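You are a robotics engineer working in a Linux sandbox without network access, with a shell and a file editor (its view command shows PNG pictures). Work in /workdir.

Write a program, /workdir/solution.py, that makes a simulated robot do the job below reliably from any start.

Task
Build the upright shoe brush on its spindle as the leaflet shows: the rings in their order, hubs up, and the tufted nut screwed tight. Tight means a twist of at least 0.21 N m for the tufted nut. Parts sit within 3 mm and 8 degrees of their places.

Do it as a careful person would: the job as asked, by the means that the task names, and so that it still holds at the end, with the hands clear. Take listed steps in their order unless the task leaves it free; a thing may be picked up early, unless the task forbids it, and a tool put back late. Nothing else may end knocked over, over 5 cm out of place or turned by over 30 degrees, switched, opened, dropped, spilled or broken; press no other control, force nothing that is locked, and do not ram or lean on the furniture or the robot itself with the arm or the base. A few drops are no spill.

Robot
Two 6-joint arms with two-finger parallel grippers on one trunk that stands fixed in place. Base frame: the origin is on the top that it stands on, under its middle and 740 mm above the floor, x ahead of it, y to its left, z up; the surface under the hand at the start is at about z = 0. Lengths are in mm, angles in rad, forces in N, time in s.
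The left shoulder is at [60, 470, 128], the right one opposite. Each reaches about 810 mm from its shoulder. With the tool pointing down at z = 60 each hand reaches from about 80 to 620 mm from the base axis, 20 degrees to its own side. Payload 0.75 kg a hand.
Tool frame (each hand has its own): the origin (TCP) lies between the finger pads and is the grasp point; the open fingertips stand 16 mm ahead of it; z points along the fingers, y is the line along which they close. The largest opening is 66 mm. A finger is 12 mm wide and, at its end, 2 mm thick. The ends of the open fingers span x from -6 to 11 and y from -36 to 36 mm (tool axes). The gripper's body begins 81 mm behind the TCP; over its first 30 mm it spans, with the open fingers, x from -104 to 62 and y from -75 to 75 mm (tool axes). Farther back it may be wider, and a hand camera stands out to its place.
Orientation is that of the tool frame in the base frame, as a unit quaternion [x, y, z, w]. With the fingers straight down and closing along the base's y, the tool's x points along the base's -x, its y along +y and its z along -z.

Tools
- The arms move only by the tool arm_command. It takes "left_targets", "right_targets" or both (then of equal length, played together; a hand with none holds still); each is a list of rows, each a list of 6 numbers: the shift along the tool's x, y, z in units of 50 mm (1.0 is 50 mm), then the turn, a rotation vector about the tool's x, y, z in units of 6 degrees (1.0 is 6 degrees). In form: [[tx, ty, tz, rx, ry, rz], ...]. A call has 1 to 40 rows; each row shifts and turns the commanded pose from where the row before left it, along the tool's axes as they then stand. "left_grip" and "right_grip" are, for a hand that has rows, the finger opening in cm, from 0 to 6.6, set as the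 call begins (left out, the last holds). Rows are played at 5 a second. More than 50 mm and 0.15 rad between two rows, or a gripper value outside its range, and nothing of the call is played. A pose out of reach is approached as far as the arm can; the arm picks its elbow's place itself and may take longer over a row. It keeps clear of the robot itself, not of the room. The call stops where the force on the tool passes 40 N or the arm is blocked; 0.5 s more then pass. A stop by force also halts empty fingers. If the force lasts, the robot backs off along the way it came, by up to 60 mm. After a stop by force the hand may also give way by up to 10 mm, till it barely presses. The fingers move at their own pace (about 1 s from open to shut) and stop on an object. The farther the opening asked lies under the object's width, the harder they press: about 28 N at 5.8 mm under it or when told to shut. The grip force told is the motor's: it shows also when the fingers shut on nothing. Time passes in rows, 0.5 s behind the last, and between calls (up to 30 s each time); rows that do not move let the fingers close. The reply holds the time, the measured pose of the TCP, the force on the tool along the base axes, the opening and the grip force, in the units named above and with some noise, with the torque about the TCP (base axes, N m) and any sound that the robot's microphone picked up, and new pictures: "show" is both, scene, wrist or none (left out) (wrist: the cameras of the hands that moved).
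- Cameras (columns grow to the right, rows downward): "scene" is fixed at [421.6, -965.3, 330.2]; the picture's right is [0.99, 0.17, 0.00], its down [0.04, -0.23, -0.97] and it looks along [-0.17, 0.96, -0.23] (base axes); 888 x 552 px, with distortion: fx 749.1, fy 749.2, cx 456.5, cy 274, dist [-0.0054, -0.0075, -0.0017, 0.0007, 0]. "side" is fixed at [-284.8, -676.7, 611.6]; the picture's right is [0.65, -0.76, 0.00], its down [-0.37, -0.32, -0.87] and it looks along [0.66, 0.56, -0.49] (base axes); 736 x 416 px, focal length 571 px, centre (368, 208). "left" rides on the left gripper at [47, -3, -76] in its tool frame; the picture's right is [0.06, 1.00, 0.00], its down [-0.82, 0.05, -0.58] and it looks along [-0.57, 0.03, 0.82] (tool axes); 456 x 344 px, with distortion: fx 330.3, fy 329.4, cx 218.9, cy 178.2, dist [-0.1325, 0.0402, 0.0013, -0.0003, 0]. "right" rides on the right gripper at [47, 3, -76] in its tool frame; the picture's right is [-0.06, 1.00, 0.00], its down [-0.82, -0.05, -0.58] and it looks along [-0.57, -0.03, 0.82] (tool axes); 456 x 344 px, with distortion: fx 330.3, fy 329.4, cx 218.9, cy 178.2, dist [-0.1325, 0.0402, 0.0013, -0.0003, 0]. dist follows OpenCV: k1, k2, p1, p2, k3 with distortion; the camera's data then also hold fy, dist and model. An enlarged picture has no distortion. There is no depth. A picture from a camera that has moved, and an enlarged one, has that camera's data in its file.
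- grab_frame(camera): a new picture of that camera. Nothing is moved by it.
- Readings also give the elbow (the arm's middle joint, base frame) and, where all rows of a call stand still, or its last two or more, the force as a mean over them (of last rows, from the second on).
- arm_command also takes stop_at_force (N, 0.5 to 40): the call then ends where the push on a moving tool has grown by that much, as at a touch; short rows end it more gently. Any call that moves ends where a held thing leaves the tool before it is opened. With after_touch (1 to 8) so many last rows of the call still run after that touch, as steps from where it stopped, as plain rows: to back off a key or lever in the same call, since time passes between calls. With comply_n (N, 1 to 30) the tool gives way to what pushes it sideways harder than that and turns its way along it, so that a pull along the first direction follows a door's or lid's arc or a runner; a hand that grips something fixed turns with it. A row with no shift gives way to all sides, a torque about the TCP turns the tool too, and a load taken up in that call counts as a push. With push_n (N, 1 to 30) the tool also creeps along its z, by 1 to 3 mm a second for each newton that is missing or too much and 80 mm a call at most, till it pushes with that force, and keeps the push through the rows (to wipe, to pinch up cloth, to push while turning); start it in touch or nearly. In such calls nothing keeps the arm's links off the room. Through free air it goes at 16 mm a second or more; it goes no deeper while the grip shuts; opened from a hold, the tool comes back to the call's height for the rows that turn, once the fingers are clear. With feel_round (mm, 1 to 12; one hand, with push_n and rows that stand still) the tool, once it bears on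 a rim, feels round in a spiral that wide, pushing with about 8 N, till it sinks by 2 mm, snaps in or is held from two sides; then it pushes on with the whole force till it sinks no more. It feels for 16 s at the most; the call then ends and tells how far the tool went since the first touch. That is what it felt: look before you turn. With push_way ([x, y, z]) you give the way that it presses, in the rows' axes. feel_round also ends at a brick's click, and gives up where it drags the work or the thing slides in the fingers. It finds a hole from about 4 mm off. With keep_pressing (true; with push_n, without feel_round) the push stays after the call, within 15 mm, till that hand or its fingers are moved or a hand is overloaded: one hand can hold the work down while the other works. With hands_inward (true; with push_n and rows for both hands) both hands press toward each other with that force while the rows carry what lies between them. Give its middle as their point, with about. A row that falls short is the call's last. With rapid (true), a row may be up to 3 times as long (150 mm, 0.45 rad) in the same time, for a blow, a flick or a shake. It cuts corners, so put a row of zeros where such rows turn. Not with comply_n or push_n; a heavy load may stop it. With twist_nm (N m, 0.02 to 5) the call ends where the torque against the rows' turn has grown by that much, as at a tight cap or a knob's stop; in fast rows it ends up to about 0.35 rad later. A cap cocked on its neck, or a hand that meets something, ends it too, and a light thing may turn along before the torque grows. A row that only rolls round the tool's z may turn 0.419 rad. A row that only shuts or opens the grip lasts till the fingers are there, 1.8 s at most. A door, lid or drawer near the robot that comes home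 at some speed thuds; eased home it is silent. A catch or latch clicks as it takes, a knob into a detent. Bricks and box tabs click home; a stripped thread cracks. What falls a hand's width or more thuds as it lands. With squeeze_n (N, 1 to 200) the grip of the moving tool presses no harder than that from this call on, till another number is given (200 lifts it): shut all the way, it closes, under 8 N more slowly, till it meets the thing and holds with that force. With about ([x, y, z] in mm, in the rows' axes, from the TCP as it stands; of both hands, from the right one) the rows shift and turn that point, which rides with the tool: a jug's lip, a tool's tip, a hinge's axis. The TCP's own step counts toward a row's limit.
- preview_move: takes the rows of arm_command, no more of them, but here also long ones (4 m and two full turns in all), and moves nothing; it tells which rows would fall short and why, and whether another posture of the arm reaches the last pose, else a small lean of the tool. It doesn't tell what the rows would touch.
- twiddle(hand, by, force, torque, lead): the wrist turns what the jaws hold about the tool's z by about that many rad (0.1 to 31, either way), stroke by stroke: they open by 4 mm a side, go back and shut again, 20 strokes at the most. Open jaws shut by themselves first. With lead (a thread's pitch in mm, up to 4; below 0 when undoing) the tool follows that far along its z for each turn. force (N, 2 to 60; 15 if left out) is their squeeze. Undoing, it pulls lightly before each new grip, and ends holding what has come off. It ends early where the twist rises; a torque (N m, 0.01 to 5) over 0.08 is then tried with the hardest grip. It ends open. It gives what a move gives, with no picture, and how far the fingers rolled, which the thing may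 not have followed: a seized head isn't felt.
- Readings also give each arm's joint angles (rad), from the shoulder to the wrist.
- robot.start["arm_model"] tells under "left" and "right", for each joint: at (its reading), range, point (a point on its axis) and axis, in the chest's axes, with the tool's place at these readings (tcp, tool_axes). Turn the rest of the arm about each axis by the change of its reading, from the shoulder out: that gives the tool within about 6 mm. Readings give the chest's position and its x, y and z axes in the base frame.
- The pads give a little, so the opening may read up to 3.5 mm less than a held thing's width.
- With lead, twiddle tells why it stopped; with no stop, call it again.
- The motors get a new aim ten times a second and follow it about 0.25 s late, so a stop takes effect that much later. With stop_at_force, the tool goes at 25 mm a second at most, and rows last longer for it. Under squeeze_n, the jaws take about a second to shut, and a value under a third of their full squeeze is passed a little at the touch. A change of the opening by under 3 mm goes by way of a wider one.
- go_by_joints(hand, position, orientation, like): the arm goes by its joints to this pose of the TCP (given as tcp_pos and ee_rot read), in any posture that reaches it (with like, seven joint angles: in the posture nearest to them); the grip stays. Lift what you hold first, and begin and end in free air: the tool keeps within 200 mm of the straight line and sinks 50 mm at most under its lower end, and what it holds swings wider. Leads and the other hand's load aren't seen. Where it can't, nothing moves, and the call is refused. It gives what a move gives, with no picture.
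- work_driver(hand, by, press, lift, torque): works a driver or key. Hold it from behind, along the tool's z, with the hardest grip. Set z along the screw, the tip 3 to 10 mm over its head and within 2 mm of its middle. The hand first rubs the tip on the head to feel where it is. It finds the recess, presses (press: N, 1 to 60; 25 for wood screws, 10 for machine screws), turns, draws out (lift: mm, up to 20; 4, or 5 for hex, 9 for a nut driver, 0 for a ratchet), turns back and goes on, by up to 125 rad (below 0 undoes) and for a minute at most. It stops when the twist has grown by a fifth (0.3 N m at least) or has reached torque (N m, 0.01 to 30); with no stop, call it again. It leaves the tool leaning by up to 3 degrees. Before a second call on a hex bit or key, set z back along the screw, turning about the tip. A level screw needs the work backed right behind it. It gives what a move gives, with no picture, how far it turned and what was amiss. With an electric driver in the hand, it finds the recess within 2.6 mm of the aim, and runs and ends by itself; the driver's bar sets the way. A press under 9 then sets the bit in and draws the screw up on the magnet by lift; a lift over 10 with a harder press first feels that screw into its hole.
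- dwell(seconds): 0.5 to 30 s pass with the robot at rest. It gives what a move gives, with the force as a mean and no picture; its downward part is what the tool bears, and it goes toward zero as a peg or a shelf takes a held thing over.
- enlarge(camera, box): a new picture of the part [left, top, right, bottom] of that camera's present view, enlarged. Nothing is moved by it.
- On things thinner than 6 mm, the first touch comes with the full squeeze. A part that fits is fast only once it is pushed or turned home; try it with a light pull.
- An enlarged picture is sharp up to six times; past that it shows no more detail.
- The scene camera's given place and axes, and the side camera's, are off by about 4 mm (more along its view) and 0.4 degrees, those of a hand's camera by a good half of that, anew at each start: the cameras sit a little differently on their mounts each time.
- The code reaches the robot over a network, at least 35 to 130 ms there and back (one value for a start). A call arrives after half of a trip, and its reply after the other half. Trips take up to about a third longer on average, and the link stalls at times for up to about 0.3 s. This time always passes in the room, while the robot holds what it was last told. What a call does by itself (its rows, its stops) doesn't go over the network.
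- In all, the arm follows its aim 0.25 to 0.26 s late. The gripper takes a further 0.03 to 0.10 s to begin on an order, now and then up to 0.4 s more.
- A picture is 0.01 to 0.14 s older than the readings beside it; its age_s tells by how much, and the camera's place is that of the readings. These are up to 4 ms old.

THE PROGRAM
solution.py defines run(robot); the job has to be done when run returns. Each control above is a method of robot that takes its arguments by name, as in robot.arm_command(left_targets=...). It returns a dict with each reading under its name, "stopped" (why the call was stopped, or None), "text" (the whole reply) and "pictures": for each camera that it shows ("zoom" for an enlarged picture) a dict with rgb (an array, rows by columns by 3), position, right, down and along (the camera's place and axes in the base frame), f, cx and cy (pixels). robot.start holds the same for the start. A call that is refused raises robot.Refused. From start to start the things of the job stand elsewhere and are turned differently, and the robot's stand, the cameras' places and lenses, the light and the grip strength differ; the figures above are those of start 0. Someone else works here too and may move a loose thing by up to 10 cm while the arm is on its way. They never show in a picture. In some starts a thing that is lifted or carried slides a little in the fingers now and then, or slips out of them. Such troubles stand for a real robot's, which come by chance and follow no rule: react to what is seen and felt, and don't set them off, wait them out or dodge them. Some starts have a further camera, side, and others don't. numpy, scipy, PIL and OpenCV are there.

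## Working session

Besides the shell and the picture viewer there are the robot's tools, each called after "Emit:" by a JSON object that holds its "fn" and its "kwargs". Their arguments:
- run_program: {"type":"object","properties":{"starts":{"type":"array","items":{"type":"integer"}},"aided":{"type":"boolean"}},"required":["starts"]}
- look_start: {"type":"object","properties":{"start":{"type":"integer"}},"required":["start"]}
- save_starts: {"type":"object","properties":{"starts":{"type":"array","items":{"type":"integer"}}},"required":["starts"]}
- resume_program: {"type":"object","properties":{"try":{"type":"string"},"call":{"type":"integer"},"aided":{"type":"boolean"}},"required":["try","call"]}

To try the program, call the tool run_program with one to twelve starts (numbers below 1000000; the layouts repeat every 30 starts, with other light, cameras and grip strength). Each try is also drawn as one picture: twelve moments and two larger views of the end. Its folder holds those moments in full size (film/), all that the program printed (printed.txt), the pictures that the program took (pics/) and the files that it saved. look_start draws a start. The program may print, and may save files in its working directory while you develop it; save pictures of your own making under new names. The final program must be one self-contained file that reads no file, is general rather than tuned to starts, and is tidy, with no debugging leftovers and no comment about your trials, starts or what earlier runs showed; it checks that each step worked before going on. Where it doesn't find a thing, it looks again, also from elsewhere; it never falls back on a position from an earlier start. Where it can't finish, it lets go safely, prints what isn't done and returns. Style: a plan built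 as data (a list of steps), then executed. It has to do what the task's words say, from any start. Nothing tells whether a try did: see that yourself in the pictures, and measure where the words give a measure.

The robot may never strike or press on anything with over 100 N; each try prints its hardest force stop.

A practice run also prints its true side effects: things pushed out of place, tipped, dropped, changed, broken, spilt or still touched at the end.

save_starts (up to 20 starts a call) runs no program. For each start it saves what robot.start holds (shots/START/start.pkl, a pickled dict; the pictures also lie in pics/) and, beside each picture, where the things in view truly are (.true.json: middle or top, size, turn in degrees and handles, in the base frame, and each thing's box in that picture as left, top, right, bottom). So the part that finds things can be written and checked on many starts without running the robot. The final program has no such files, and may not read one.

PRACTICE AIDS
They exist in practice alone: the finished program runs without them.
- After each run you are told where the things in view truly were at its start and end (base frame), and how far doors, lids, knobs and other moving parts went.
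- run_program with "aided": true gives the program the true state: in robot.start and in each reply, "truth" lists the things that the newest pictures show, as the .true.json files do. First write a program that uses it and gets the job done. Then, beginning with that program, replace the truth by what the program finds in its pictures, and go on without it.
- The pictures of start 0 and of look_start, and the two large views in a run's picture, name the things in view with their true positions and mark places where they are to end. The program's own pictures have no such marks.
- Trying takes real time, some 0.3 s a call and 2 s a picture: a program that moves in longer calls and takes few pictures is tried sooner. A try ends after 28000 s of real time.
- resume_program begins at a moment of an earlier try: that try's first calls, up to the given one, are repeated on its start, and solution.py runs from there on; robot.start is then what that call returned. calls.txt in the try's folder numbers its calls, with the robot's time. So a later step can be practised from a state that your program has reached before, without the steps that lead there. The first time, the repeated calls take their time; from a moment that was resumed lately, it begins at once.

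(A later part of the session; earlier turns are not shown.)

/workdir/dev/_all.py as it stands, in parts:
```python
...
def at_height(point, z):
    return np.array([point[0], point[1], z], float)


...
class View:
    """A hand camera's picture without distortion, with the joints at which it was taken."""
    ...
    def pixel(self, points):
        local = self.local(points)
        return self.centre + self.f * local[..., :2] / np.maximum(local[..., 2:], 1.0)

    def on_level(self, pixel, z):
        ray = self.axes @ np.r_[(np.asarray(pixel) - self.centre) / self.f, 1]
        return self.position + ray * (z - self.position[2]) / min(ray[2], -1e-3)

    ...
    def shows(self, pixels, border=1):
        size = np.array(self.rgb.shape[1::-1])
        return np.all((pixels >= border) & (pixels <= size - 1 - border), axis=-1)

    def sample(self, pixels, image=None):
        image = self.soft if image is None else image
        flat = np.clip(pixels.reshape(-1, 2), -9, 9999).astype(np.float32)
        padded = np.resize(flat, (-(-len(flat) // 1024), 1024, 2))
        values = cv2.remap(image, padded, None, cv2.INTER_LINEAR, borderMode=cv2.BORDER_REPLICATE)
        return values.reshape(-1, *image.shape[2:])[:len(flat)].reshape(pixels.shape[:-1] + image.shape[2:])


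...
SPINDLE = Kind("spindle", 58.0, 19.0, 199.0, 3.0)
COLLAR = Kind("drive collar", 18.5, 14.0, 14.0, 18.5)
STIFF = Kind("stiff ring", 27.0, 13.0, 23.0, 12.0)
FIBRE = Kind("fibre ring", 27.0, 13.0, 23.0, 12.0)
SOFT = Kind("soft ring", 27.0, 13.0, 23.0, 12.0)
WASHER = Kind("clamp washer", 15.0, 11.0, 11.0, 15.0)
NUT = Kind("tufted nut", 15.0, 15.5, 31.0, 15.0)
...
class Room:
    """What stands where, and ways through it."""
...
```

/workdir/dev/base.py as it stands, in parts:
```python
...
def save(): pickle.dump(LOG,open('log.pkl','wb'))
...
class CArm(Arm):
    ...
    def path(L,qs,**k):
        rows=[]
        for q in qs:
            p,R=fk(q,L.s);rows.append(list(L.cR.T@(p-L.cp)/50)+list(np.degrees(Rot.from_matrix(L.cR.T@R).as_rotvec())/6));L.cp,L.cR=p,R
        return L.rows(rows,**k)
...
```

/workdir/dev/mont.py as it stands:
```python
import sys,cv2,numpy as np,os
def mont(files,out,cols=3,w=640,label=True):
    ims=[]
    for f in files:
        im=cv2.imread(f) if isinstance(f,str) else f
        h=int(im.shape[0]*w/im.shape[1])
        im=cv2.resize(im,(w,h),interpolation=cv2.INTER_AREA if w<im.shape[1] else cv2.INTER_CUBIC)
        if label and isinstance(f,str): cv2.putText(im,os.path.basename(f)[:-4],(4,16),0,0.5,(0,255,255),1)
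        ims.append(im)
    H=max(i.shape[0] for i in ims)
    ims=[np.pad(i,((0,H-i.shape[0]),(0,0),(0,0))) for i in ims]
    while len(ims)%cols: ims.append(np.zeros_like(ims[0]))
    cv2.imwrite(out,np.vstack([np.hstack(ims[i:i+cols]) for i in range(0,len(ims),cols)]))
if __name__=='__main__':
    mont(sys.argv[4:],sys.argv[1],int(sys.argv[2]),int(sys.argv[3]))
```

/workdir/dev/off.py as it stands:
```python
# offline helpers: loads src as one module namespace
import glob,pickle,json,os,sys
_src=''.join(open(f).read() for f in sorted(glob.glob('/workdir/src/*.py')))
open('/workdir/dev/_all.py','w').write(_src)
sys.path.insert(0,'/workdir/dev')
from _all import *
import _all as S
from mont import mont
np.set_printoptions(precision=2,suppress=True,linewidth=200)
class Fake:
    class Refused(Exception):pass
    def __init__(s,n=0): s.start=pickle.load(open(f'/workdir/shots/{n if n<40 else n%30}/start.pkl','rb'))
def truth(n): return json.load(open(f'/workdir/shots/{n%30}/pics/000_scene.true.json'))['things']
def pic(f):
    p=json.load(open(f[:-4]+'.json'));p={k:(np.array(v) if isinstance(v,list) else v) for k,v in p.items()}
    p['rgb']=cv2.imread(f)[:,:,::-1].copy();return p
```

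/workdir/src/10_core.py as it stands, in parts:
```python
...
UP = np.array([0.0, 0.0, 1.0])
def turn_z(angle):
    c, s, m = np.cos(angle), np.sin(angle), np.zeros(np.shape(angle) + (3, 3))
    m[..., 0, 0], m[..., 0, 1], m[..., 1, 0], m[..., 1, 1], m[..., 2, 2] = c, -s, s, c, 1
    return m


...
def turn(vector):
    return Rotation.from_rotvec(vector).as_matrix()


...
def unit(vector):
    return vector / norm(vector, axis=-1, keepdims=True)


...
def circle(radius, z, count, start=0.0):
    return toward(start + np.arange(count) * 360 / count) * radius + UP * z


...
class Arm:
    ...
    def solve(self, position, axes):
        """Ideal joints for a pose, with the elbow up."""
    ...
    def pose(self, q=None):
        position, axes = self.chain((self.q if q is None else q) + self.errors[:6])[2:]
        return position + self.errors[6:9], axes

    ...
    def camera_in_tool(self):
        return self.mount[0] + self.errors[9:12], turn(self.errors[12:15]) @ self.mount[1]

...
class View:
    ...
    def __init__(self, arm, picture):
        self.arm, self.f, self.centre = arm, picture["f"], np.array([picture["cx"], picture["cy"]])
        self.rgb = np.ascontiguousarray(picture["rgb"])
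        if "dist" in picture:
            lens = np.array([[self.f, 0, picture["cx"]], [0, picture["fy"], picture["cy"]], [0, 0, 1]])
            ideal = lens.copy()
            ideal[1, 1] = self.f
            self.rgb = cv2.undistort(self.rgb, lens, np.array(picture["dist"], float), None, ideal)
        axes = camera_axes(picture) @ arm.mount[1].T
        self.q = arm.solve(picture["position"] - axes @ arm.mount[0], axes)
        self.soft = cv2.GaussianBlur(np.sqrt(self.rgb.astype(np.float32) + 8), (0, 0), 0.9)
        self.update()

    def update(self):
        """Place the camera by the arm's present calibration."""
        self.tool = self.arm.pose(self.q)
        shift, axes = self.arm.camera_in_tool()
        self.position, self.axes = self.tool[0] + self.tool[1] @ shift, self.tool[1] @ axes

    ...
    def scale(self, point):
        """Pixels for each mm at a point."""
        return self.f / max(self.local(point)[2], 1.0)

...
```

View /workdir/view/a.png

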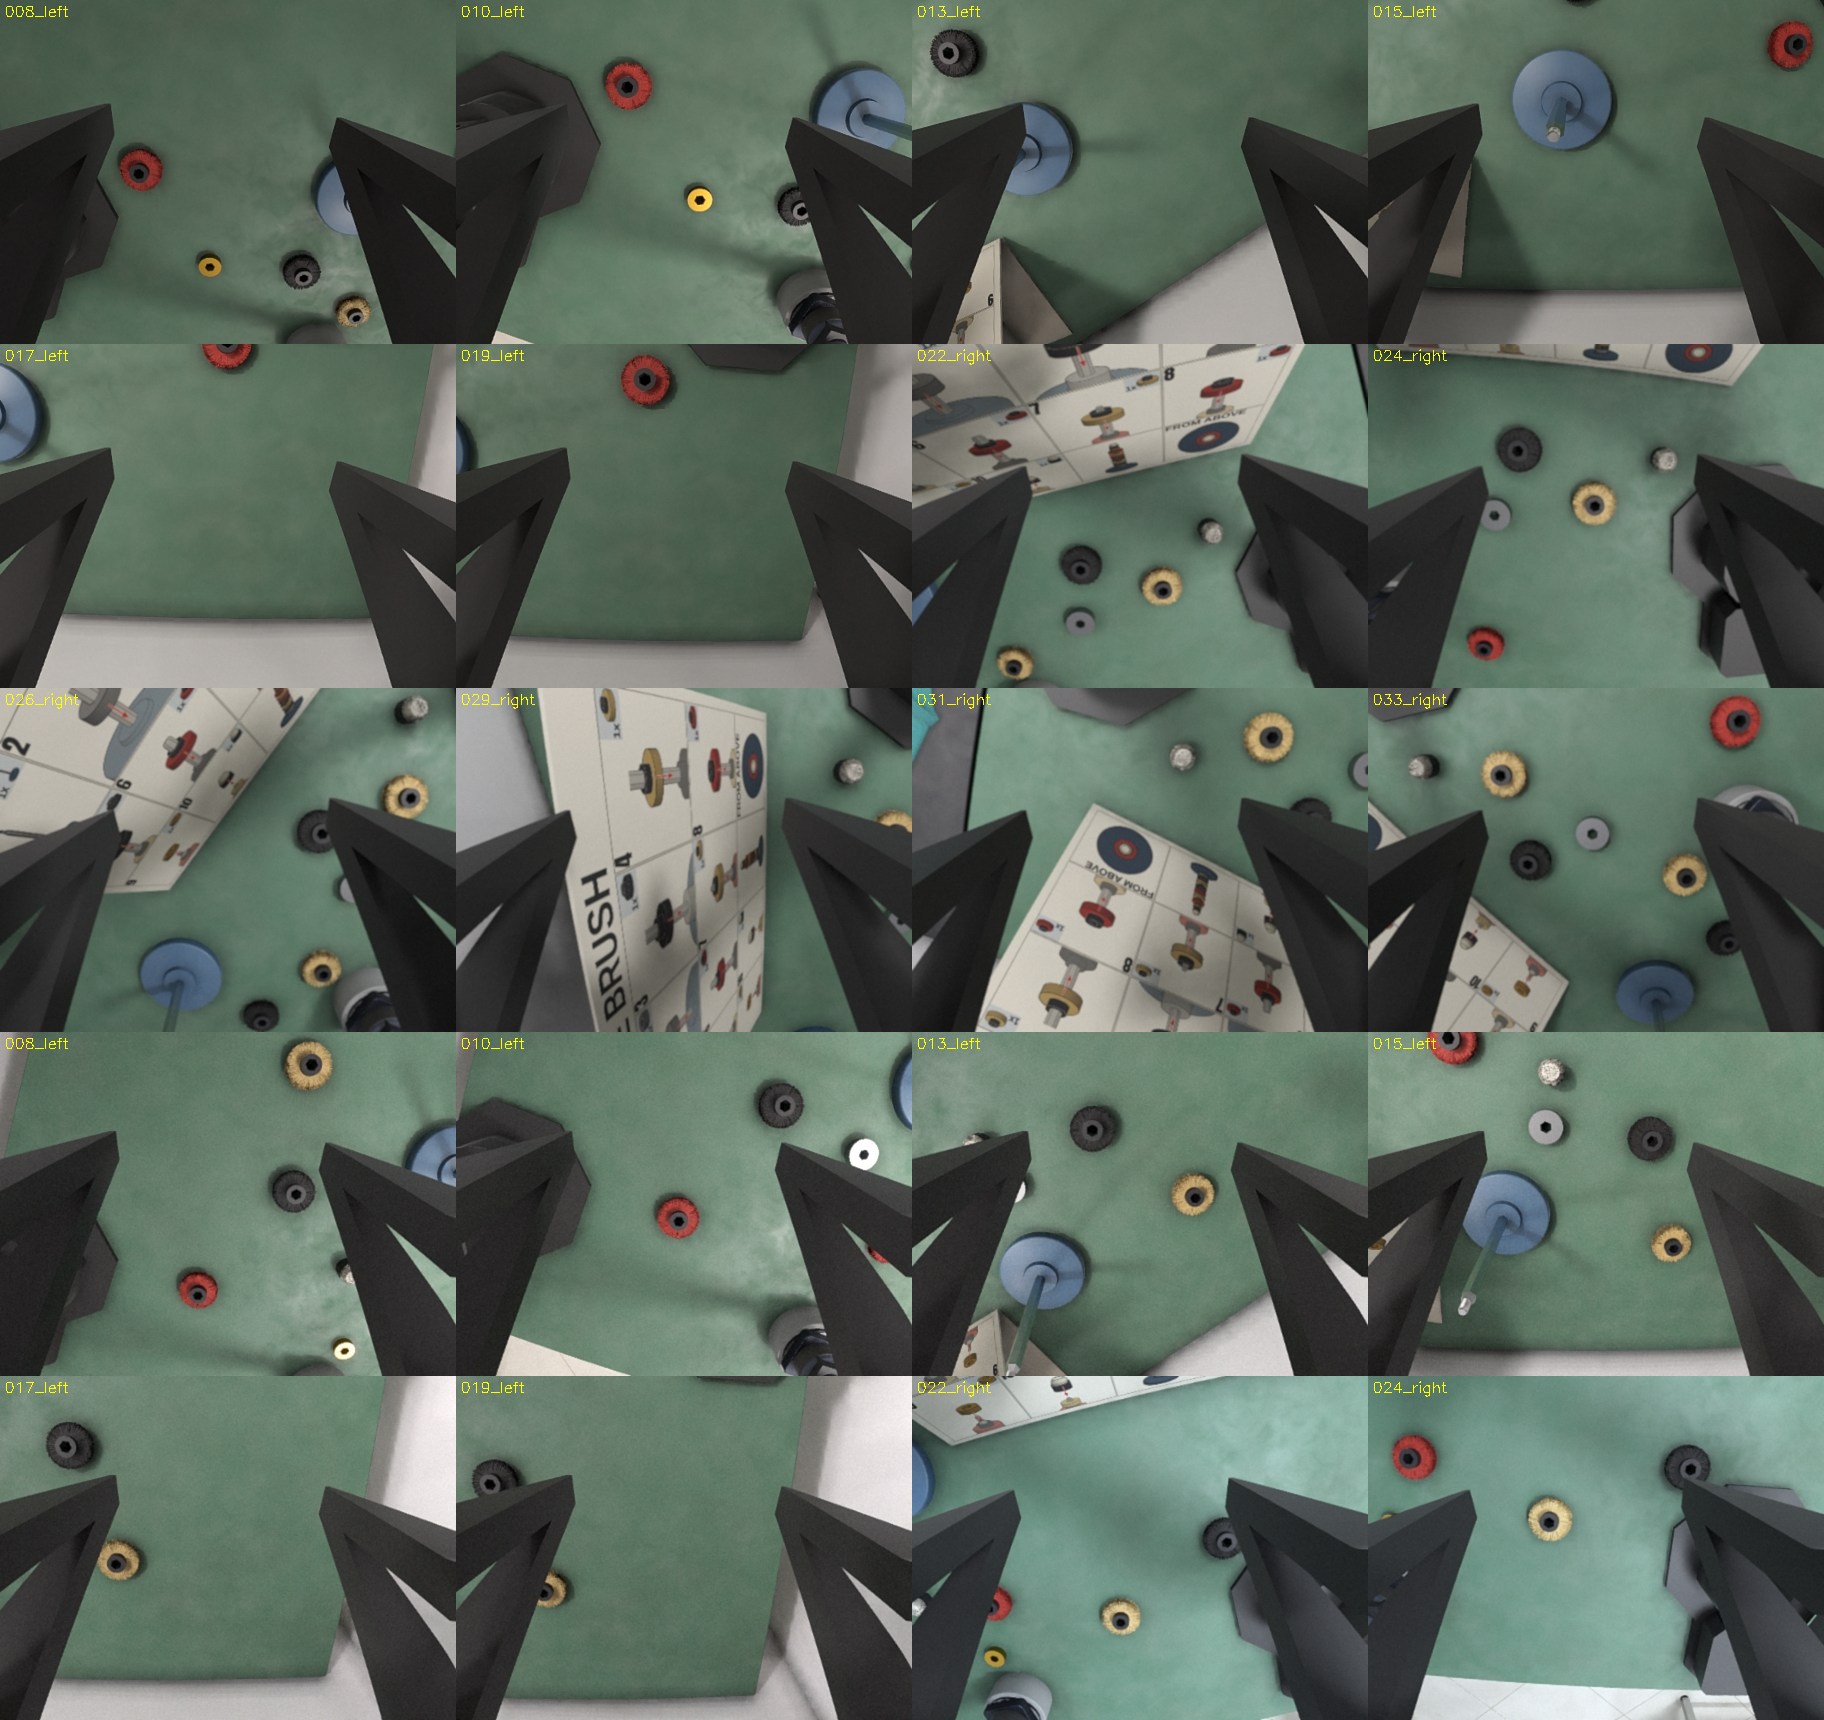

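```bash
cd /workdir && cat > src/30_see.py <<'E'


# ------------------------------------------------- spotting things from afar

FINGER_SHADES = [[(-0.8, -0.2), (-0.29, -0.275), (-0.28, -0.13), (-0.55, 0.6), (-0.8, 0.6)],
                 [(0.8, -0.2), (0.29, -0.275), (0.28, -0.11), (0.5, 0.6), (0.8, 0.6)]]
Spot = namedtuple("Spot", "kind view pixel score")


def tints(rgb):
    """Log of green over red and of green over blue, and brightness, all against the table's."""
    logs = np.log(cv2.GaussianBlur(rgb, (0, 0), 1.0).astype(np.float32) + 6)
    tint = np.dstack([logs[..., 1] - logs[..., 0], logs[..., 1] - logs[..., 2], logs[..., 1]])
    green = (tint[..., 0] > 0.1) & (tint[..., 1] > 0) & (tint[..., 0] + tint[..., 1] > 0.28)
    return tint - (np.median(tint[green], axis=0) if green.mean() > 0.02 else np.float32([0.28, 0.2, 4.8]))


def is_table(tint):
    return (tint[..., 0] > -0.15) & (tint[..., 1] > -0.22)


def unshaded(view, pixels):
    """Tells which pixels lie in the picture and beside the open fingers."""
    free = np.ones(view.rgb.shape[:2], np.float32)
    cv2.fillPoly(free, list(np.int32(view.centre + view.f * np.array(FINGER_SHADES))), 0)
    return view.shows(pixels) * view.sample(pixels, free)


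def spot_things(view, cell=1.5):
    """Finds round things on the green table in a plan drawn from one picture."""
    ticks = np.arange(-220, 221) * cell
    plan = at_height(view.on_level(view.centre, 13), 13) + np.dstack([*np.meshgrid(ticks, ticks), 0 * np.outer(ticks, ticks)])
    pixels = view.pixel(plan)
    tint, seen = view.sample(pixels, tints(view.rgb)), unshaded(view, pixels)
    blue = (tint[..., 1] < -0.3) & (tint[..., 0] > -0.22)
    other = ~is_table(tint) & ~blue
    offsets = np.hypot(*np.mgrid[-48:49, -48:49]) * cell

    def share(mask, inner, outer):
        band = np.float32((offsets >= inner) & (offsets < outer))
        visible = cv2.filter2D(seen, -1, band / band.sum(), borderType=cv2.BORDER_CONSTANT)
        return cv2.filter2D(seen * mask, -1, band / band.sum()) / np.maximum(visible, 0.7)

    radii = [SPINDLE.radius, STIFF.radius, COLLAR.radius, WASHER.radius]
    scores = np.array([share(blue, 22, 56) + share(~blue, 61, 70) - 1]
                      + [share(other, r * 0.55, r - 1) + share(~other, r + 2, r + 9) - 1 for r in radii[1:]])
    spots = []
    while scores.max() > 0.68:
        size, row, column = np.unravel_index(scores.argmax(), scores.shape)
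        distance = norm(plan - plan[row, column], axis=-1)
        rim = tint[(distance > radii[size] * 0.6) & (distance < radii[size] - 2) & (seen > 0.5)]
        core = tint[distance < 5]
        spots.append((size, pixels[row, column], scores.max(), np.median(rim, axis=0), np.median(core, axis=0), plan[row,column]))
        scores[:, distance < radii[size] + 12] = 0
    return spots
E
cat >> dev/off.py <<'E'
def load(run):
    "room + views of a run folder"
    rb=Fake(0);rb.start=pickle.load(open(f'{run}/start.pkl','rb'))
    rb.start['pictures']={s:pic(f'{run}/pics/000_{s}.png') for s in('left','right')}
    room=Room(rb);room.robot=rb
    return room
def wides(run,room):
    out=[]
    for f in sorted(glob.glob(f'{run}/pics/*_left.png')+glob.glob(f'{run}/pics/*_right.png'),key=lambda f:int(os.path.basename(f).split('_')[0])):
        if '000_' in f:continue
        v=View(room.arms['right' in os.path.basename(f)],pic(f));v.file=f;out.append(v)
    return out
E
cd dev; cat > t_spot.py <<'E'
from off import *
import time
rows=[]
for run in sorted(glob.glob('../runs/019_*')):
    n=int(run.split('start')[1]);T=truth(n);room=load(run);t=time.time()
    C=np.array([t['centre'][:2] for t in T[:10]])
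    for v in wides(run,room):
        for size,px,sc,rim,core,P in spot_things(v):
            d=norm(C-P[:2],axis=1);i=d.argmin()
            rows.append((n,i if d[i]<55 else -1,d[i],size,sc,*rim,*core,*px,int(os.path.basename(v.file)[:3])))
print(time.time()-t)
R=np.array(rows);np.save('spots.npy',R)
for name,ids in dict(spindle=[0],collar=[1],stiff=[2,4],fibre=[3,6],soft=[5,7],washer=[8],nut=[9]).items():
    r=R[np.isin(R[:,1],ids)];print(name,len(r),np.bincount(r[:,3].astype(int)));print(np.percentile(r[:,[2,4,5,6,7,8,9,10]],[0,5,50,95,100],axis=0))
print(R[R[:,1]<0])
for n in np.unique(R[:,0]):print(n,np.bincount(R[(R[:,0]==n)&(R[:,1]>=0),1].astype(int),minlength=10))
E
python t_spot.py
```

```text
1.7275245189666748
spindle 26 [25  0  0  1]
[[ 6.87  0.68 -0.08 -0.36 -0.47 -0.1  -0.39 -0.63]
 [ 8.19  0.72 -0.01 -0.35 -0.44 -0.01 -0.37 -0.58]
 [20.03  0.91  0.   -0.34 -0.11  0.02 -0.36 -0.24]
 [37.83  0.96  0.03 -0.32  0.03  0.04 -0.34 -0.13]
 [48.71  0.97  0.03 -0.29  0.2   0.05 -0.28  0.25]]
collar 45 [ 0  0 42  3]
[[ 5.43  0.7  -0.25 -0.18 -0.3  -0.25 -0.16 -1.59]
 [ 5.92  0.81 -0.24 -0.17 -0.18 -0.23 -0.16 -1.42]
 [20.58  1.   -0.22 -0.16  0.   -0.13 -0.09 -1.06]
 [36.7   1.   -0.2  -0.1   0.5  -0.05 -0.04 -0.05]
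 [48.76  1.   -0.2  -0.08  0.72  0.01 -0.02  0.49]]
stiff 90 [ 0 83  7]
[[ 2.71  0.68 -0.25 -0.16 -1.55 -0.24 -0.2  -2.72]
 [ 4.81  0.74 -0.24 -0.15 -1.16 -0.23 -0.18 -2.2 ]
 [20.68  0.9  -0.23 -0.14 -0.95 -0.21 -0.16 -1.14]
 [38.63  0.98 -0.21 -0.13 -0.75 -0.12 -0.1  -0.51]
 [49.28  1.68 -0.21 -0.12 -0.67 -0.08 -0.04 -0.25]]
fibre 84 [ 0 84]
[[ 1.75  0.68 -0.39  0.17 -0.6  -0.38 -0.19 -2.25]
 [ 6.51  0.73 -0.38  0.19 -0.22 -0.31 -0.16 -2.01]
 [21.15  0.94 -0.36  0.22  0.14 -0.22 -0.15 -0.89]
 [37.82  1.   -0.35  0.23  0.3  -0.16  0.03 -0.33]
 [49.3   1.   -0.34  0.25  0.4  -0.11  0.21  0.12]]
soft 79 [ 0 79]
[[ 4.02  0.69 -1.16 -0.08 -1.19 -1.19 -0.19 -2.45]
 [ 9.51  0.72 -1.14 -0.07 -1.08 -1.09 -0.18 -2.33]
 [23.38  0.86 -1.08 -0.06 -0.7  -0.23 -0.16 -1.1 ]
 [43.79  0.99 -0.97 -0.03 -0.57 -0.18 -0.06 -0.52]
 [48.52  1.   -0.94 -0.01 -0.53 -0.07 -0.04 -0.37]]
washer 42 [ 0  0 37  5]
[[ 5.83  0.73 -0.48 -0.1  -0.33 -0.65 -0.1  -1.43]
 [ 8.27  0.86 -0.46  0.29 -0.29 -0.51  0.21 -1.26]
 [26.21  0.99 -0.42  0.69 -0.05 -0.39  0.65 -1.01]
 [48.87  1.   -0.25  0.8   0.58 -0.2   1.05 -0.71]
 [54.61  1.   -0.21  0.82  0.68 -0.13  1.13  0.35]]
nut 36 [ 0  0  0 36]
[[ 3.05  0.8  -0.25 -0.1  -0.34 -0.26 -0.11  0.1 ]
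 [ 5.15  0.84 -0.25 -0.09 -0.21 -0.26 -0.11  0.19]
 [19.63  0.99 -0.24 -0.09  0.13 -0.24 -0.09  0.41]
 [38.87  1.   -0.23 -0.08  0.23 -0.23 -0.08  0.52]
 [43.4   1.   -0.23 -0.07  0.27 -0.22 -0.08  0.54]]
[[  0.    -1.   398.64   3.     1.17  -0.22  -0.09   0.46  -0.23  -0.09   0.48  69.44 339.15   8.  ]
 [  0.    -1.   388.77   2.     0.73  -0.22  -0.08   0.47  -0.24  -0.09   0.5   86.71 344.35   8.  ]
 [  0.    -1.   172.15   1.     1.02  -0.21  -0.14  -0.04  -0.21  -0.15   0.22 352.8  334.89  13.  ]
 [  0.    -1.   152.     3.     0.88  -0.24  -0.07   0.37  -0.32   0.11   0.08  69.94 333.94  13.  ]
 [  0.    -1.   147.07   1.     0.94  -0.24  -0.08   0.25  -0.24  -0.09   0.35  74.16 323.63  33.  ]
 [ 11.    -1.   400.41   2.     1.08  -0.24  -0.09   0.46  -0.24  -0.09   0.48  63.95 339.36   8.  ]
 [ 11.    -1.   295.25   1.     0.71  -0.21  -0.15   0.08  -0.21  -0.15   0.21 349.58 330.56  13.  ]
 [ 13.    -1.   276.35   1.     0.76  -0.21  -0.14  -0.22  -0.21  -0.14   0.11 345.33 336.73  13.  ]
 [ 13.    -1.   272.43   2.     0.93  -0.23  -0.09   0.4   -0.25  -0.09   0.43 359.69 342.25  22.  ]
 [ 19.    -1.    64.84   1.     0.83  -0.22  -0.15  -1.1   -0.2   -0.19  -1.3  103.79 293.49  26.  ]
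 [ 19.    -1.    64.34   0.     0.91   0.02  -0.34  -0.14   0.04  -0.37  -0.22 226.8  321.4   29.  ]
 [ 19.    -1.    58.42   3.     0.88  -0.22  -0.17   0.01  -0.2   -0.18  -0.53 300.21 337.19  29.  ]
 [ 19.    -1.    62.31   2.     1.    -0.21  -0.16  -0.11  -0.12  -0.15  -1.17 217.72 322.33  33.  ]
 [ 19.    -1.   172.33   3.     0.82  -0.24  -0.08   0.29  -0.24  -0.08   0.29  73.01 325.55  33.  ]
 [ 21.    -1.   296.84   1.     0.75  -0.23  -0.1    0.51  -0.23  -0.1    0.51  68.94 339.86   9.  ]
 [ 21.    -1.    66.65   3.     0.77  -0.7    0.    -0.86  -1.14  -0.04  -0.82 176.97 334.74  34.  ]
 [ 25.    -1.   361.69   3.     1.1   -0.22  -0.1    0.37  -0.23  -0.1    0.37 361.21 340.36  22.  ]
 [ 25.    -1.   185.25   1.     0.74  -0.23  -0.08   0.21  -0.23  -0.08   0.3   88.2  330.48  33.  ]
 [ 27.    -1.   333.83   3.     1.16  -0.23  -0.1    0.47  -0.23  -0.1    0.48  69.07 338.94   8.  ]
 [ 27.    -1.   318.58   3.     0.81  -0.22  -0.09   0.47  -0.23  -0.1    0.49  86.31 344.05   8.  ]
 [ 27.    -1.   139.59   3.     1.15  -0.2   -0.13  -0.65  -0.21  -0.14  -0.4  347.3  337.06  12.  ]
 [ 27.    -1.   114.68   3.     0.85  -0.23  -0.07   0.16  -0.23  -0.07   0.23  70.26 335.02  12.  ]
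 [ 27.    -1.   142.53   3.     0.85  -0.2   -0.14  -0.29  -0.22  -0.15  -0.09 362.7  328.66  12.  ]
 [ 27.    -1.   278.77   3.     0.98  -0.2   -0.08   0.32  -0.24  -0.09   0.35 360.65 339.97  22.  ]
 [  3.    -1.    57.19   3.     0.88  -0.24  -0.08  -0.37  -0.24  -0.08   0.06 220.42 320.49   8.  ]
 [  3.    -1.    55.04   3.     0.95  -0.23  -0.07  -0.28  -0.24  -0.09   0.23 247.58 262.77  10.  ]
 [  3.    -1.   280.59   3.     0.68  -0.27  -0.08  -0.08  -0.27  -0.08  -0.03  75.54 289.72  15.  ]
 [  5.    -1.   452.5    1.     0.7   -0.22  -0.14  -0.03  -0.22  -0.14   0.11  67.49 341.81  31.  ]
 [  7.    -1.   387.8    3.     0.86  -0.24  -0.08   0.34  -0.24  -0.09   0.31  66.38 339.86  31.  ]]
0.0 [1 3 5 2 4 4 5 7 5 2]
1.0 [3 3 3 1 3 1 4 4 2 6]
3.0 [2 4 3 6 4 3 1 3 3 0]
5.0 [2 3 4 2 4 4 4 3 5 3]
7.0 [2 3 3 2 3 3 3 4 4 4]
8.0 [2 4 4 4 6 1 6 5 5 3]
11.0 [2 5 3 4 2 4 4 5 3 3]
13.0 [2 4 4 3 2 3 4 1 2 4]
19.0 [1 5 4 4 5 3 4 1 4 1]
21.0 [3 3 3 4 3 2 4 4 4 3]
25.0 [2 4 4 2 7 5 3 5 2 3]
27.0 [4 4 4 3 3 1 5 3 3 4]
```

```bash
cd /workdir && for r in 011 012 013 014 015; do echo $r $(ls runs/${r}_start4/pics/*.png | xargs -n1 basename | tr '\n' ' '); done; grep -n "enlarge\|grab" runs/014_start4/calls.txt | cut -c1-150 | head -20
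```

```text
011 060_scene.png 066_zoom.png 081_zoom.png
012 061_scene.png
013 061_scene.png 067_zoom.png 069_zoom.png 072_zoom.png 079_zoom.png 085_zoom.png 091_zoom.png 098_zoom.png
014 092_scene.png
015 093_scene.png 108_zoom.png 140_zoom.png
4:4 5.3 s grab_frame
6:6 7.5 s grab_frame
8:8 9.0 s grab_frame
10:10 10.5 s grab_frame
12:12 11.9 s grab_frame
14:14 13.9 s grab_frame
16:16 16.1 s grab_frame
18:18 17.5 s grab_frame
21:21 19.9 s enlarge
24:24 21.7 s enlarge
26:26 22.9 s enlarge
28:28 24.6 s grab_frame
33:33 29.8 s enlarge
34:34 29.9 s enlarge
36:36 30.9 s enlarge
39:39 32.9 s enlarge
43:43 36.1 s enlarge
46:46 38.5 s enlarge
48:48 40.0 s enlarge
50:50 41.8 s grab_frame
```

```bash
cd /workdir && python dev/mont.py view/a.png 4 400 runs/013_start4/pics/*zoom.png runs/015_start4/pics/108_zoom.png
```

```text
(no output)
```

View /workdir/view/a.png

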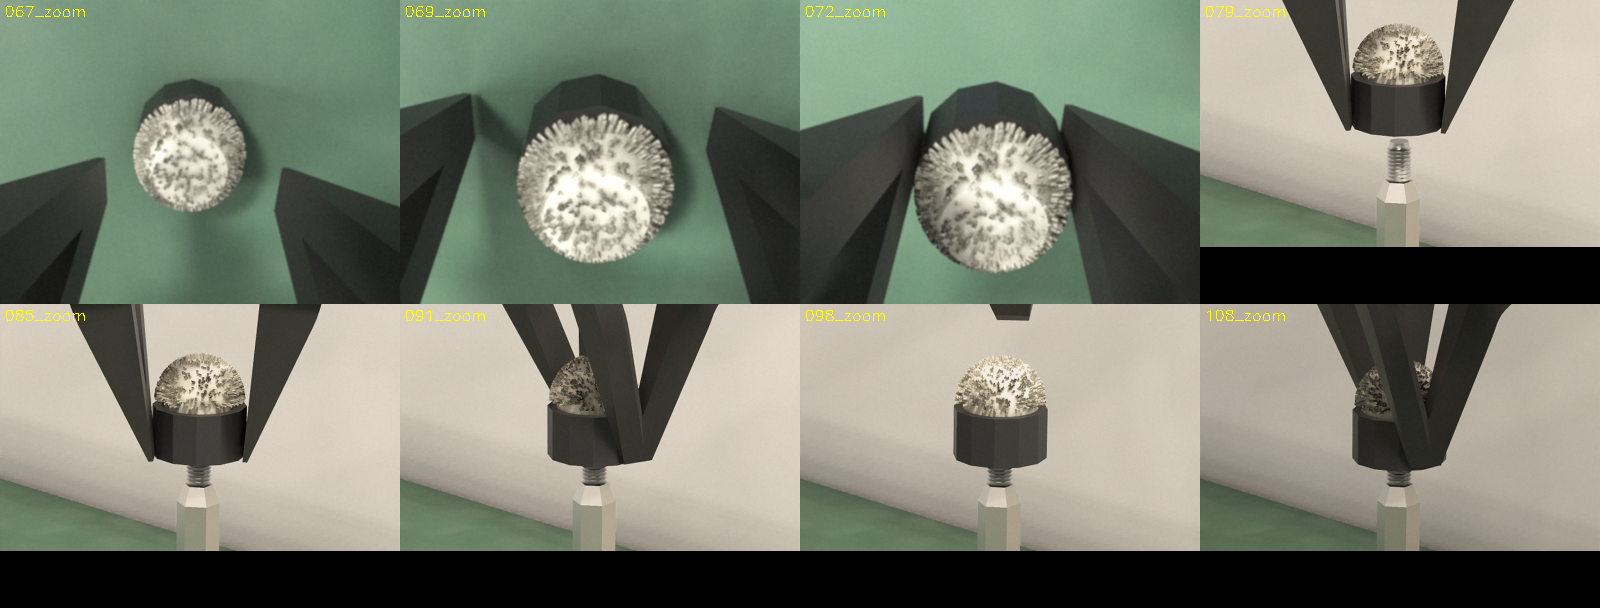

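```bash
cd /workdir && python - <<'E'
s=open('src/30_see.py').read()
s=s[:s.index('def spot_things')]
s+='''def plan_grid(middle, half, cell):
    ticks = np.arange(-round(half / cell), round(half / cell) + 1) * cell
    x, y = np.meshgrid(ticks, ticks)
    return middle + np.dstack([x, y, 0 * x])


def name_spot(radius, rim, core):
    """The kind of a round thing, from its size and the tints of its rim and middle."""
    if radius == SPINDLE.radius:
        return SPINDLE
    if radius == STIFF.radius:
        return SOFT if rim[0] < -0.65 else FIBRE if rim[1] > 0.05 else STIFF if rim[2] < -0.5 else None
    if rim[1] > 0.1:
        return WASHER if radius == WASHER.radius or rim[1] > 0.35 else None
    if rim[0] < -0.45 or rim[2] < -0.55:
        return None
    return NUT if core[2] > rim[2] + 0.03 else COLLAR if radius == COLLAR.radius else None


def spot_things(view, cell=1.5):
    """Finds round things on the green table, in a plan drawn from one picture."""
    plan = plan_grid(view.on_level(view.centre, 13), view.position[2] * 0.85, cell)
    pixels = view.pixel(plan)
    tint, seen = view.sample(pixels, tints(view.rgb)), unshaded(view, pixels)
    blue = (tint[..., 1] < -0.24) & (tint[..., 0] > -0.13)
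    other = ~is_table(tint) & ~blue
    offsets = np.hypot(*np.mgrid[-48:49, -48:49]) * cell

    def share(mask, inner, outer, least=0.75):
        band = np.float32((offsets >= inner) & (offsets < outer))
        hits, visible = (cv2.filter2D(image, -1, band / band.sum(), borderType=cv2.BORDER_CONSTANT)
                         for image in (seen * mask, seen))
        return hits / np.maximum(visible, least)

    radii = [SPINDLE.radius, STIFF.radius, COLLAR.radius, WASHER.radius]
    scores = np.array([share(blue, 35, 57, 0.5) + share(~blue, 61, 70, 0.5) - 1]
                      + [share(other, r * 0.55, r) + share(~other, r + 2, r + 9) - 1 for r in radii[1:]])
    spots = []
    while scores.max() > 0.65:
        size, row, column = np.unravel_index(scores.argmax(), scores.shape)
        distance = norm(plan - plan[row, column], axis=-1)
        rim = tint[(distance > radii[size] * 0.6) & (distance < radii[size] - 2) & (seen > 0.5)]
        kind = name_spot(radii[size], np.median(rim, axis=0), np.median(tint[distance < 5], axis=0))
        if kind:
            spots.append(sharpen_spot(view, kind, pixels[row, column]))
        scores[:, distance < radii[size] + 12] = 0
    return [spot for spot in spots if spot]


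def sharpen_spot(view, kind, pixel):
    """Turns a rough spot into a sighting, if the edges there are those of its kind."""
    guess = at_height(view.on_level(pixel, kind.shoulder), 0)
    step = 1 / view.scale(guess)
    outline = outline_of(kind, view.position - guess)
    if kind.radius == STIFF.radius:
        outline = np.vstack([outline, round_edge(26, 12)])
    fit = fit_outline(view, outline, guess, np.eye(3), plan_grid(0, 6, step), (0, 20, 40), FLAT)
    if fit.support < 0.3:
        return None
    z = kind.shoulder if kind in (SPINDLE, NUT) else kind.height
    return Sighting(kind, view.arm, view.q, view.local(fit.place + UP * z), z, step * (1.5 if kind is NUT else 0.6), np.inf),fit.support


# ------------------------------------------------------- measuring by edges

BORE, SHAFT = 12.6, 12.0                  # across the flats
FLAT = (5, 5, 1e-3, 1e-5, 1e-5, 0.2)      # how far a fit may shift (mm) and turn (rad) an outline
LEVEL = (5, 5, 5, 1e-5, 1e-5, 0.2)
LOOSE = (5, 5, 5, 0.1, 0.1, 0.2)
ANY_YAW = np.arange(-30, 30, 7.5)
Fit = namedtuple("Fit", "place axes support")


def round_edge(radius, z, count=48):
    """Outlines are rows of a point on an edge and the edge's direction there."""
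    return np.hstack([circle(radius, z, count), circle(1, 0, count, 90)])


def flat_edges(across, z, sides=6, count=6):
    middles = round_edge(across / 2, z, sides)
    reach = 0.75 * across / 2 * np.tan(np.pi / sides)
    return np.vstack([middles + np.pad(middles[:, 3:] * s, ((0, 0), (0, 3)))
                      for s in np.linspace(-reach, reach, count)])


def outline_of(kind, eye):
    """The edges of a thing that show from a point, both in the thing's own frame."""
    if kind is SPINDLE:
        return np.vstack([round_edge(kind.radius, kind.shoulder, 96), round_edge(20, 26, 24)])
    if kind is not NUT:
        return np.vstack([round_edge(kind.face, kind.height), flat_edges(BORE, kind.height)])
    foot, sight = flat_edges(29.5, 0, 12, 5), unit(eye - UP * kind.shoulder)
    across = unit(np.cross(UP, sight))
    axes = np.array([across, np.cross(sight, across), sight])
    dome = (round_edge(15, 0).reshape(-1, 2, 3) @ axes).reshape(-1, 6) + [0, 0, kind.shoulder, 0, 0, 0]
    facing = np.sum(np.cross(foot[:, 3:], UP) * (eye - foot[:, :3]), axis=1) > 0
    return np.vstack([foot[facing], dome[dome[:, 2] >= kind.shoulder - 0.1]])


def edge_pixels(view, outline, places, axes):
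    """Where an outline falls in a picture, and the direction across its edges there."""
    points = outline[:, :3] @ axes.T
    middle = places.reshape(-1, 3).mean(axis=0) + points
    along = unit(view.pixel(middle + outline[:, 3:] @ axes.T * 0.1) - view.pixel(middle))
    return view.pixel(places[..., None, :] + points), along[:, ::-1] * [1, -1]


def edge_support(view, outline, places, axes):
    """For each place and point, near 1 where the picture has an edge that runs the same way."""
    pixels, across = edge_pixels(view, outline, places, axes)
    doubled = np.column_stack([across[:, 0] ** 2 - across[:, 1] ** 2, 2 * across[:, 0] * across[:, 1]])
    return np.sum(view.sample(pixels, view.grain) * doubled, axis=-1) * view.shows(pixels)


def edge_offsets(view, pixels, across, reach):
    """How far across each point the nearest strong edge lies, in pixels."""
    ticks = np.arange(-reach - 1, reach + 1.1, 0.5)
    profile = view.sample(pixels[:, None] + across[:, None] * ticks[:, None])
    slope = norm(profile[:, 2:] - profile[:, :-2], axis=-1)
    before, middle, after, ticks = slope[:, :-2], slope[:, 1:-1], slope[:, 2:], ticks[2:-2]
    merit = np.sqrt(middle) * (middle > before) * (middle >= after) * np.exp(-(ticks / reach) ** 2)
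    best = np.arange(len(pixels)), merit.argmax(axis=1)
    shift = 0.25 * (after - before)[best] / np.maximum((2 * middle - before - after)[best], 1e-6)
    return np.where(merit[best] > 0, ticks[best[1]] + shift, 99.0)


def fit_outline(view, outline, place, axes, shifts, yaws, slack):
    """Tries an outline at shifts and yaws from a guess, then draws the best try onto the edges."""
    places = place + np.reshape(shifts, (-1, 3))
    turned = axes @ turn_z(np.radians(yaws))
    scores = np.array([edge_support(view, outline, places, each).mean(axis=1) for each in turned])
    yaw, shift = np.unravel_index(scores.argmax(), scores.shape)
    place, axes, moved = places[shift], turned[yaw], np.zeros(6)
    stiffness = 1 / np.square(slack)
    for reach in (5, 4, 3, 2, 2):
        pixels, across = edge_pixels(view, outline, place, axes)
        offsets = edge_offsets(view, pixels, across, reach)
        trust = np.clip(edge_support(view, outline, place, axes), 0.1 if reach > 3 else 0, 1)
        weights = trust * view.shows(pixels, 4) / (1 + (3 * offsets / reach) ** 2) ** 2
        nudged = [edge_pixels(view, outline, place + d[:3], turn(d[3:]) @ axes)[0] for d in np.eye(6) * 1e-3]
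        slopes = np.sum((nudged - pixels) * across, axis=-1) * 1e3
        step = np.linalg.solve(slopes * weights @ slopes.T + np.diag(stiffness),
                               slopes @ (weights * offsets) - stiffness * moved)
        place, axes, moved = place + step[:3], turn(step[3:]) @ axes, moved + step
    return Fit(place, axes, np.mean(trust * (np.abs(offsets) < 1.2)))
'''
s=s.replace('Spot = namedtuple("Spot", "kind view pixel score")','Sighting = namedtuple("Sighting", "kind arm q local z doubt height_doubt")   # a point of known height')
open('src/30_see.py','w').write(s)
s=open('src/10_core.py').read()
s=s.replace('''(0, 0), 0.9)
        self.update()''','''(0, 0), 0.9)
        down, right = np.gradient(self.soft, axis=(0, 1))
        xx, yy, xy = (np.sum(a * b, axis=2) for a, b in ((right, right), (down, down), (right, down)))
        self.grain = np.dstack([xx - yy, 2 * xy]) / (xx + yy + 3 * np.percentile(xx + yy, 35) + 0.008)[..., None]
        self.grain = self.grain.astype(np.float32)   # edge directions, their angles doubled
        self.update()''')
open('src/10_core.py','w').write(s)
E
cat > src/40_calib.py <<'E'


# ------------------------------------------------------------- calibration

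USUAL_ERRORS = np.r_[np.radians([1.5, 1.5, 1.5, 2.5, 2.5, 2.5]), 4, 4, 4, 2, 2, 2, np.radians([0.3] * 3)]


def locate(sightings, arms):
    """For each sighting: where its ray meets its level, and how far off that level it seemed."""
    found = np.zeros((len(sightings), 3))
    for arm in arms:
        own = [i for i, sighting in enumerate(sightings) if sighting.arm is arm]
        if own:
            q, local, z = (np.array([getattr(sightings[i], name) for i in own]) for name in ("q", "local", "z"))
            (position, axes), (shift, spin) = arm.pose(q), arm.camera_in_tool()
            eye, ray = position + axes @ shift, np.einsum("nij,nj->ni", axes @ spin, local)
            found[own] = eye + ray * ((z - eye[:, 2]) / ray[:, 2])[:, None]
            found[own, 2] = eye[:, 2] + ray[:, 2] - z
    return found


def calibrate(arms, groups, tolerances):
    """Adjusts both arms' errors until the sightings within each group agree with one another."""
    sightings = [sighting for group in groups for sighting in group]
    owner = np.repeat(np.arange(len(groups)), [len(group) for group in groups])
    first, second = np.nonzero(np.triu(owner[:, None] == owner, 1))
    doubt, height_doubt = np.array([(s.doubt, s.height_doubt) for s in sightings]).T
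    pair_doubt = doubt[first] * doubt[second] * np.sqrt(np.bincount(owner, doubt ** -2)[owner[first]])

    def misfit(errors):
        for arm, own in zip(arms, errors.reshape(2, -1)):
            arm.errors = own
        found = locate(sightings, arms)
        return np.r_[(found[first] - found[second])[:, :2].T.ravel(), found[:, 2]]

    errors, usual = np.concatenate([arm.errors for arm in arms]), np.tile(USUAL_ERRORS, 2)
    for tolerance in tolerances:
        now = misfit(errors)
        apart = norm(now[:2 * len(first)].reshape(2, -1), axis=0)
        pairs = 1 / pair_doubt / (1 + (apart / (tolerance + 3 * np.hypot(doubt[first], doubt[second]))) ** 2)
        heights = 1 / height_doubt / (1 + (now[2 * len(first):] / (tolerance + 3 * height_doubt)) ** 2)
        weights = np.r_[pairs, pairs, heights] / (1 + tolerance / 4)
        slopes = np.array([misfit(errors + d) - now for d in np.diag(usual) * 1e-3]) * 1e3 * weights
        errors = errors - usual * np.linalg.solve(slopes @ slopes.T + np.eye(len(usual)),
                                                  slopes @ (now * weights) + errors / usual)
    misfit(errors)


def gather(sightings, arms, count):
    """Sorts sightings of one kind into at most so many groups, the best attested first."""
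    groups = []
    while sightings and len(groups) < count:
        places = locate(sightings, arms)[:, :2]
        near = norm(places[:, None] - places, axis=-1) < 12
        chosen = near[np.argmax(near.sum(axis=1) + np.linspace(0, 0.5, len(places)))]
        groups.append([s for s, inside in zip(sightings, chosen) if inside])
        sightings = [s for s, inside in zip(sightings, chosen) if not inside]
    return groups
E
cd dev; cat > t_cal.py <<'E'
from off import *
import time
K=[SPINDLE,COLLAR,STIFF,FIBRE,STIFF,SOFT,FIBRE,SOFT,WASHER,NUT]
sup={k:[] for k in K}
for run in sorted(glob.glob('../runs/019_*')):
    n=int(run.split('start')[1]);T=truth(n);room=load(run);t=time.time()
    C=np.array([t['centre'][:2] for t in T[:10]])
    SS=[s for v in wides(run,room) for s in spot_things(v)];S_=[s[0] for s in SS]
    kinds=list(dict.fromkeys(K))
    calibrate(room.arms,[[s for s in S_ if s.kind is k] for k in kinds],[60,50,40,30,20,12,8,4,2,1,0])
    P=locate(S_,room.arms)[:,:2];d=norm(P[:,None]-C,axis=-1);i=d.argmin(1);e=P-C[i];ok=(d.min(1)<20)&np.array([K[j] is s.kind for j,s in zip(i,S_)])
    print(n,'mean',e[ok].mean(0),'sd',e[ok].std(0),'within',np.sqrt(np.mean([((e[ok&(i==j)]-e[ok&(i==j)].mean(0))**2).mean() for j in set(i[ok])])).round(2),np.bincount(i[ok],minlength=10),round(time.time()-t,1))
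    for j in np.where(~ok)[0]:print('   false',S_[j].kind.name,P[j],d[j].min().round(),SS[j][1].round(2))
    for j in np.where(ok)[0]:sup[S_[j].kind].append(SS[j][1])
    for a in room.arms:print('     ',np.degrees(a.errors[:6]),a.errors[6:12].round(1),np.degrees(a.errors[12:]))
for k in sup:print(k.name,np.percentile(sup[k],[0,10,50,100]))
E
python t_cal.py
```

```text
0 mean [ 5.81 -6.23] sd [2.71 3.05] within 0.82 [3 3 4 2 4 4 5 6 4 3] 4.1
      [-0.42  0.28 -1.2   4.05 -2.52  1.39] [ 0.1 -1.7  0.2 -0.5 -0.6 -0.1] [-0.02  0.04 -0.01]
      [-0.1  -0.17  0.55 -3.47 -0.68 -3.77] [-0.1  1.7  0.7 -0.4  1.7 -0.3] [-0.21 -0.03 -0.09]
1 mean [-8.57 -2.3 ] sd [2.21 1.29] within 0.39 [4 3 3 1 3 1 4 4 2 6] 3.8
      [ 1.04 -0.35  0.15 -0.56  1.38 -0.86] [ 0.3  0.5 -2.3  0.2  0.3  0.7] [0.09 0.13 0.01]
      [ 1.78 -0.41  0.99 -2.67 -0.01  0.52] [-0.3 -0.5  0.   0.5 -0.3  0.2] [0.06 0.19 0.01]
11 mean [-2.08  3.8 ] sd [1.86 2.83] within 1.74 [4 3 3 3 2 4 4 5 3 3] 4.0
      [ 1.38 -0.5  -0.08 -4.27  0.37  2.43] [-0.7 -1.2  1.2  1.4  0.8  0. ] [-0.19  0.13 -0.05]
      [-0.19  0.07  0.21  2.37 -0.5   1.04] [ 0.7  1.2 -1.6 -0.7 -0.5  0.2] [-0.06 -0.18  0.02]
13 mean [-3.02  3.9 ] sd [2.12 2.77] within 1.06 [4 4 3 3 2 3 3 1 2 4] 3.8
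      [-0.53 -0.29 -0.21 -0.59  2.9  -5.93] [-0.2 -1.3  0.5  2.1 -1.8  0.5] [0.22 0.38 0.12]
      [-1.11 -0.09 -0.16  3.24  2.27  0.45] [ 0.2  1.3  2.2 -0.1 -0.2 -0.6] [ 0.   -0.17  0.01]
19 mean [2.11 3.51] sd [3.15 2.57] within 2.3 [4 3 3 4 6 3 4 2 3 4] 3.9
   false drive collar [95.64  9.27] 8.0 0.82
      [ 0.62 -0.55 -0.04 -3.49  0.13 -1.19] [-0.6  0.9  0.3 -0.6  0.3 -0.3] [-0.07 -0.15  0.01]
      [-0.67 -0.26 -0.18  2.76 -0.69 -5.67] [ 0.6 -0.9  1.8 -0.4  2.3 -0.5] [-0.06 -0.07 -0.13]
21 mean [ 4.22 -3.75] sd [2.75 1.8 ] within 0.97 [4 2 3 4 2 2 4 3 4 3] 3.9
      [ 0.07 -0.05 -0.73  2.24 -0.71 -2.07] [ 0.3  0.2 -0.2 -0.7  0.  -0.1] [-0.04 -0.09  0.03]
      [ 0.71 -0.28 -0.44 -4.19  0.64  0.01] [-0.3 -0.2  0.3  0.4  1.1 -0. ] [-0.54 -0.18 -0.02]
25 mean [ 4.73 -3.78] sd [1.66 1.67] within 0.97 [2 4 4 2 7 5 3 5 1 3] 4.1
      [ 0.57  0.11 -0.09 -0.07 -2.68 -1.29] [-0.4  0.2 -1.4 -1.5 -0.8  0. ] [ 0.08 -0.24  0.03]
      [-0.44 -0.3   0.09  0.31 -0.03 -0.98] [ 0.4 -0.2  0.2  0.3  0.7  0. ] [-0.17 -0.05 -0.03]
27 mean [-4.39 -2.21] sd [1.02 0.86] within 0.29 [3 3 3 2 2 1 5 3 3 4] 3.8
      [ 0.35  0.42 -0.09  0.66  0.24 -0.35] [ 0.   0.9 -0.4 -0.1 -0.5  0.1] [ 0.14 -0.    0.01]
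      [ 0.47  0.66 -0.46 -1.26  1.86  2.59] [-0.  -0.9  0.2 -0.1 -0.2 -0. ] [-0.01 -0.    0.04]
3 mean [-6.78  4.15] sd [1.6  2.72] within 0.97 [4 4 2 6 3 3 1 3 3 2] 3.9
      [ 0.23 -0.41  0.39 -3.78  2.62 -3.01] [-0.6 -0.6  0.6  0.6  0.9 -0. ] [-0.07  0.09  0.03]
      [-1.15 -1.03  0.7   2.37  1.67  0.27] [ 0.6  0.6 -0.3 -0.4  1.   0. ] [-0.48 -0.25 -0.02]
5 mean [-0.51  2.95] sd [3.02 2.33] within 0.54 [4 3 3 2 4 4 3 2 5 3] 4.0
      [-0.84  0.53 -0.7  -2.31  2.66  3.38] [ 0.2 -3.4 -2.  -0.2  0.5  0.5] [-0.06  0.02 -0.06]
      [-0.39 -0.7  -0.   -1.53  1.59 -1.73] [-0.2  3.4  0.4 -1.3 -0.1 -0.4] [ 0.05 -0.18 -0.02]
7 mean [-0.88  1.01] sd [1.99 0.95] within 1.15 [2 3 3 2 3 3 3 4 4 4] 3.9
      [ 0.81  0.65 -0.73 -2.47  0.99 -2.18] [-0.6  0.4  1.1  0.4  1.6 -0.1] [-0.44  0.24  0.  ]
      [-0.65 -0.02  0.07  2.91  0.02  1.77] [ 0.6 -0.4  0.4 -0.4  0.1 -0.2] [-0.02 -0.02  0.02]
8 mean [-1.56  2.45] sd [2.01 1.69] within 0.71 [2 4 4 3 4 2 5 3 5 3] 3.9
      [ 0.71 -0.15 -0.01 -3.02  1.07  1.98] [-0.   0.4  1.8  1.7  1.5  0.1] [-0.16  0.19 -0.06]
      [ 0.6  -0.7  -0.46 -0.37  0.    2.1 ] [ 0.  -0.4  0.3 -1.5  1.6 -0.5] [-0.15 -0.05 -0.  ]
spindle [0.31 0.39 0.55 0.8 ]
drive collar [0.36 0.41 0.62 0.94]
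stiff ring [0.4  0.6  0.78 0.9 ]
fibre ring [0.33 0.58 0.71 0.86]
soft ring [0.34 0.5  0.74 0.92]
clamp washer [0.41 0.55 0.89 0.94]
tufted nut [0.4  0.47 0.66 0.92]
```

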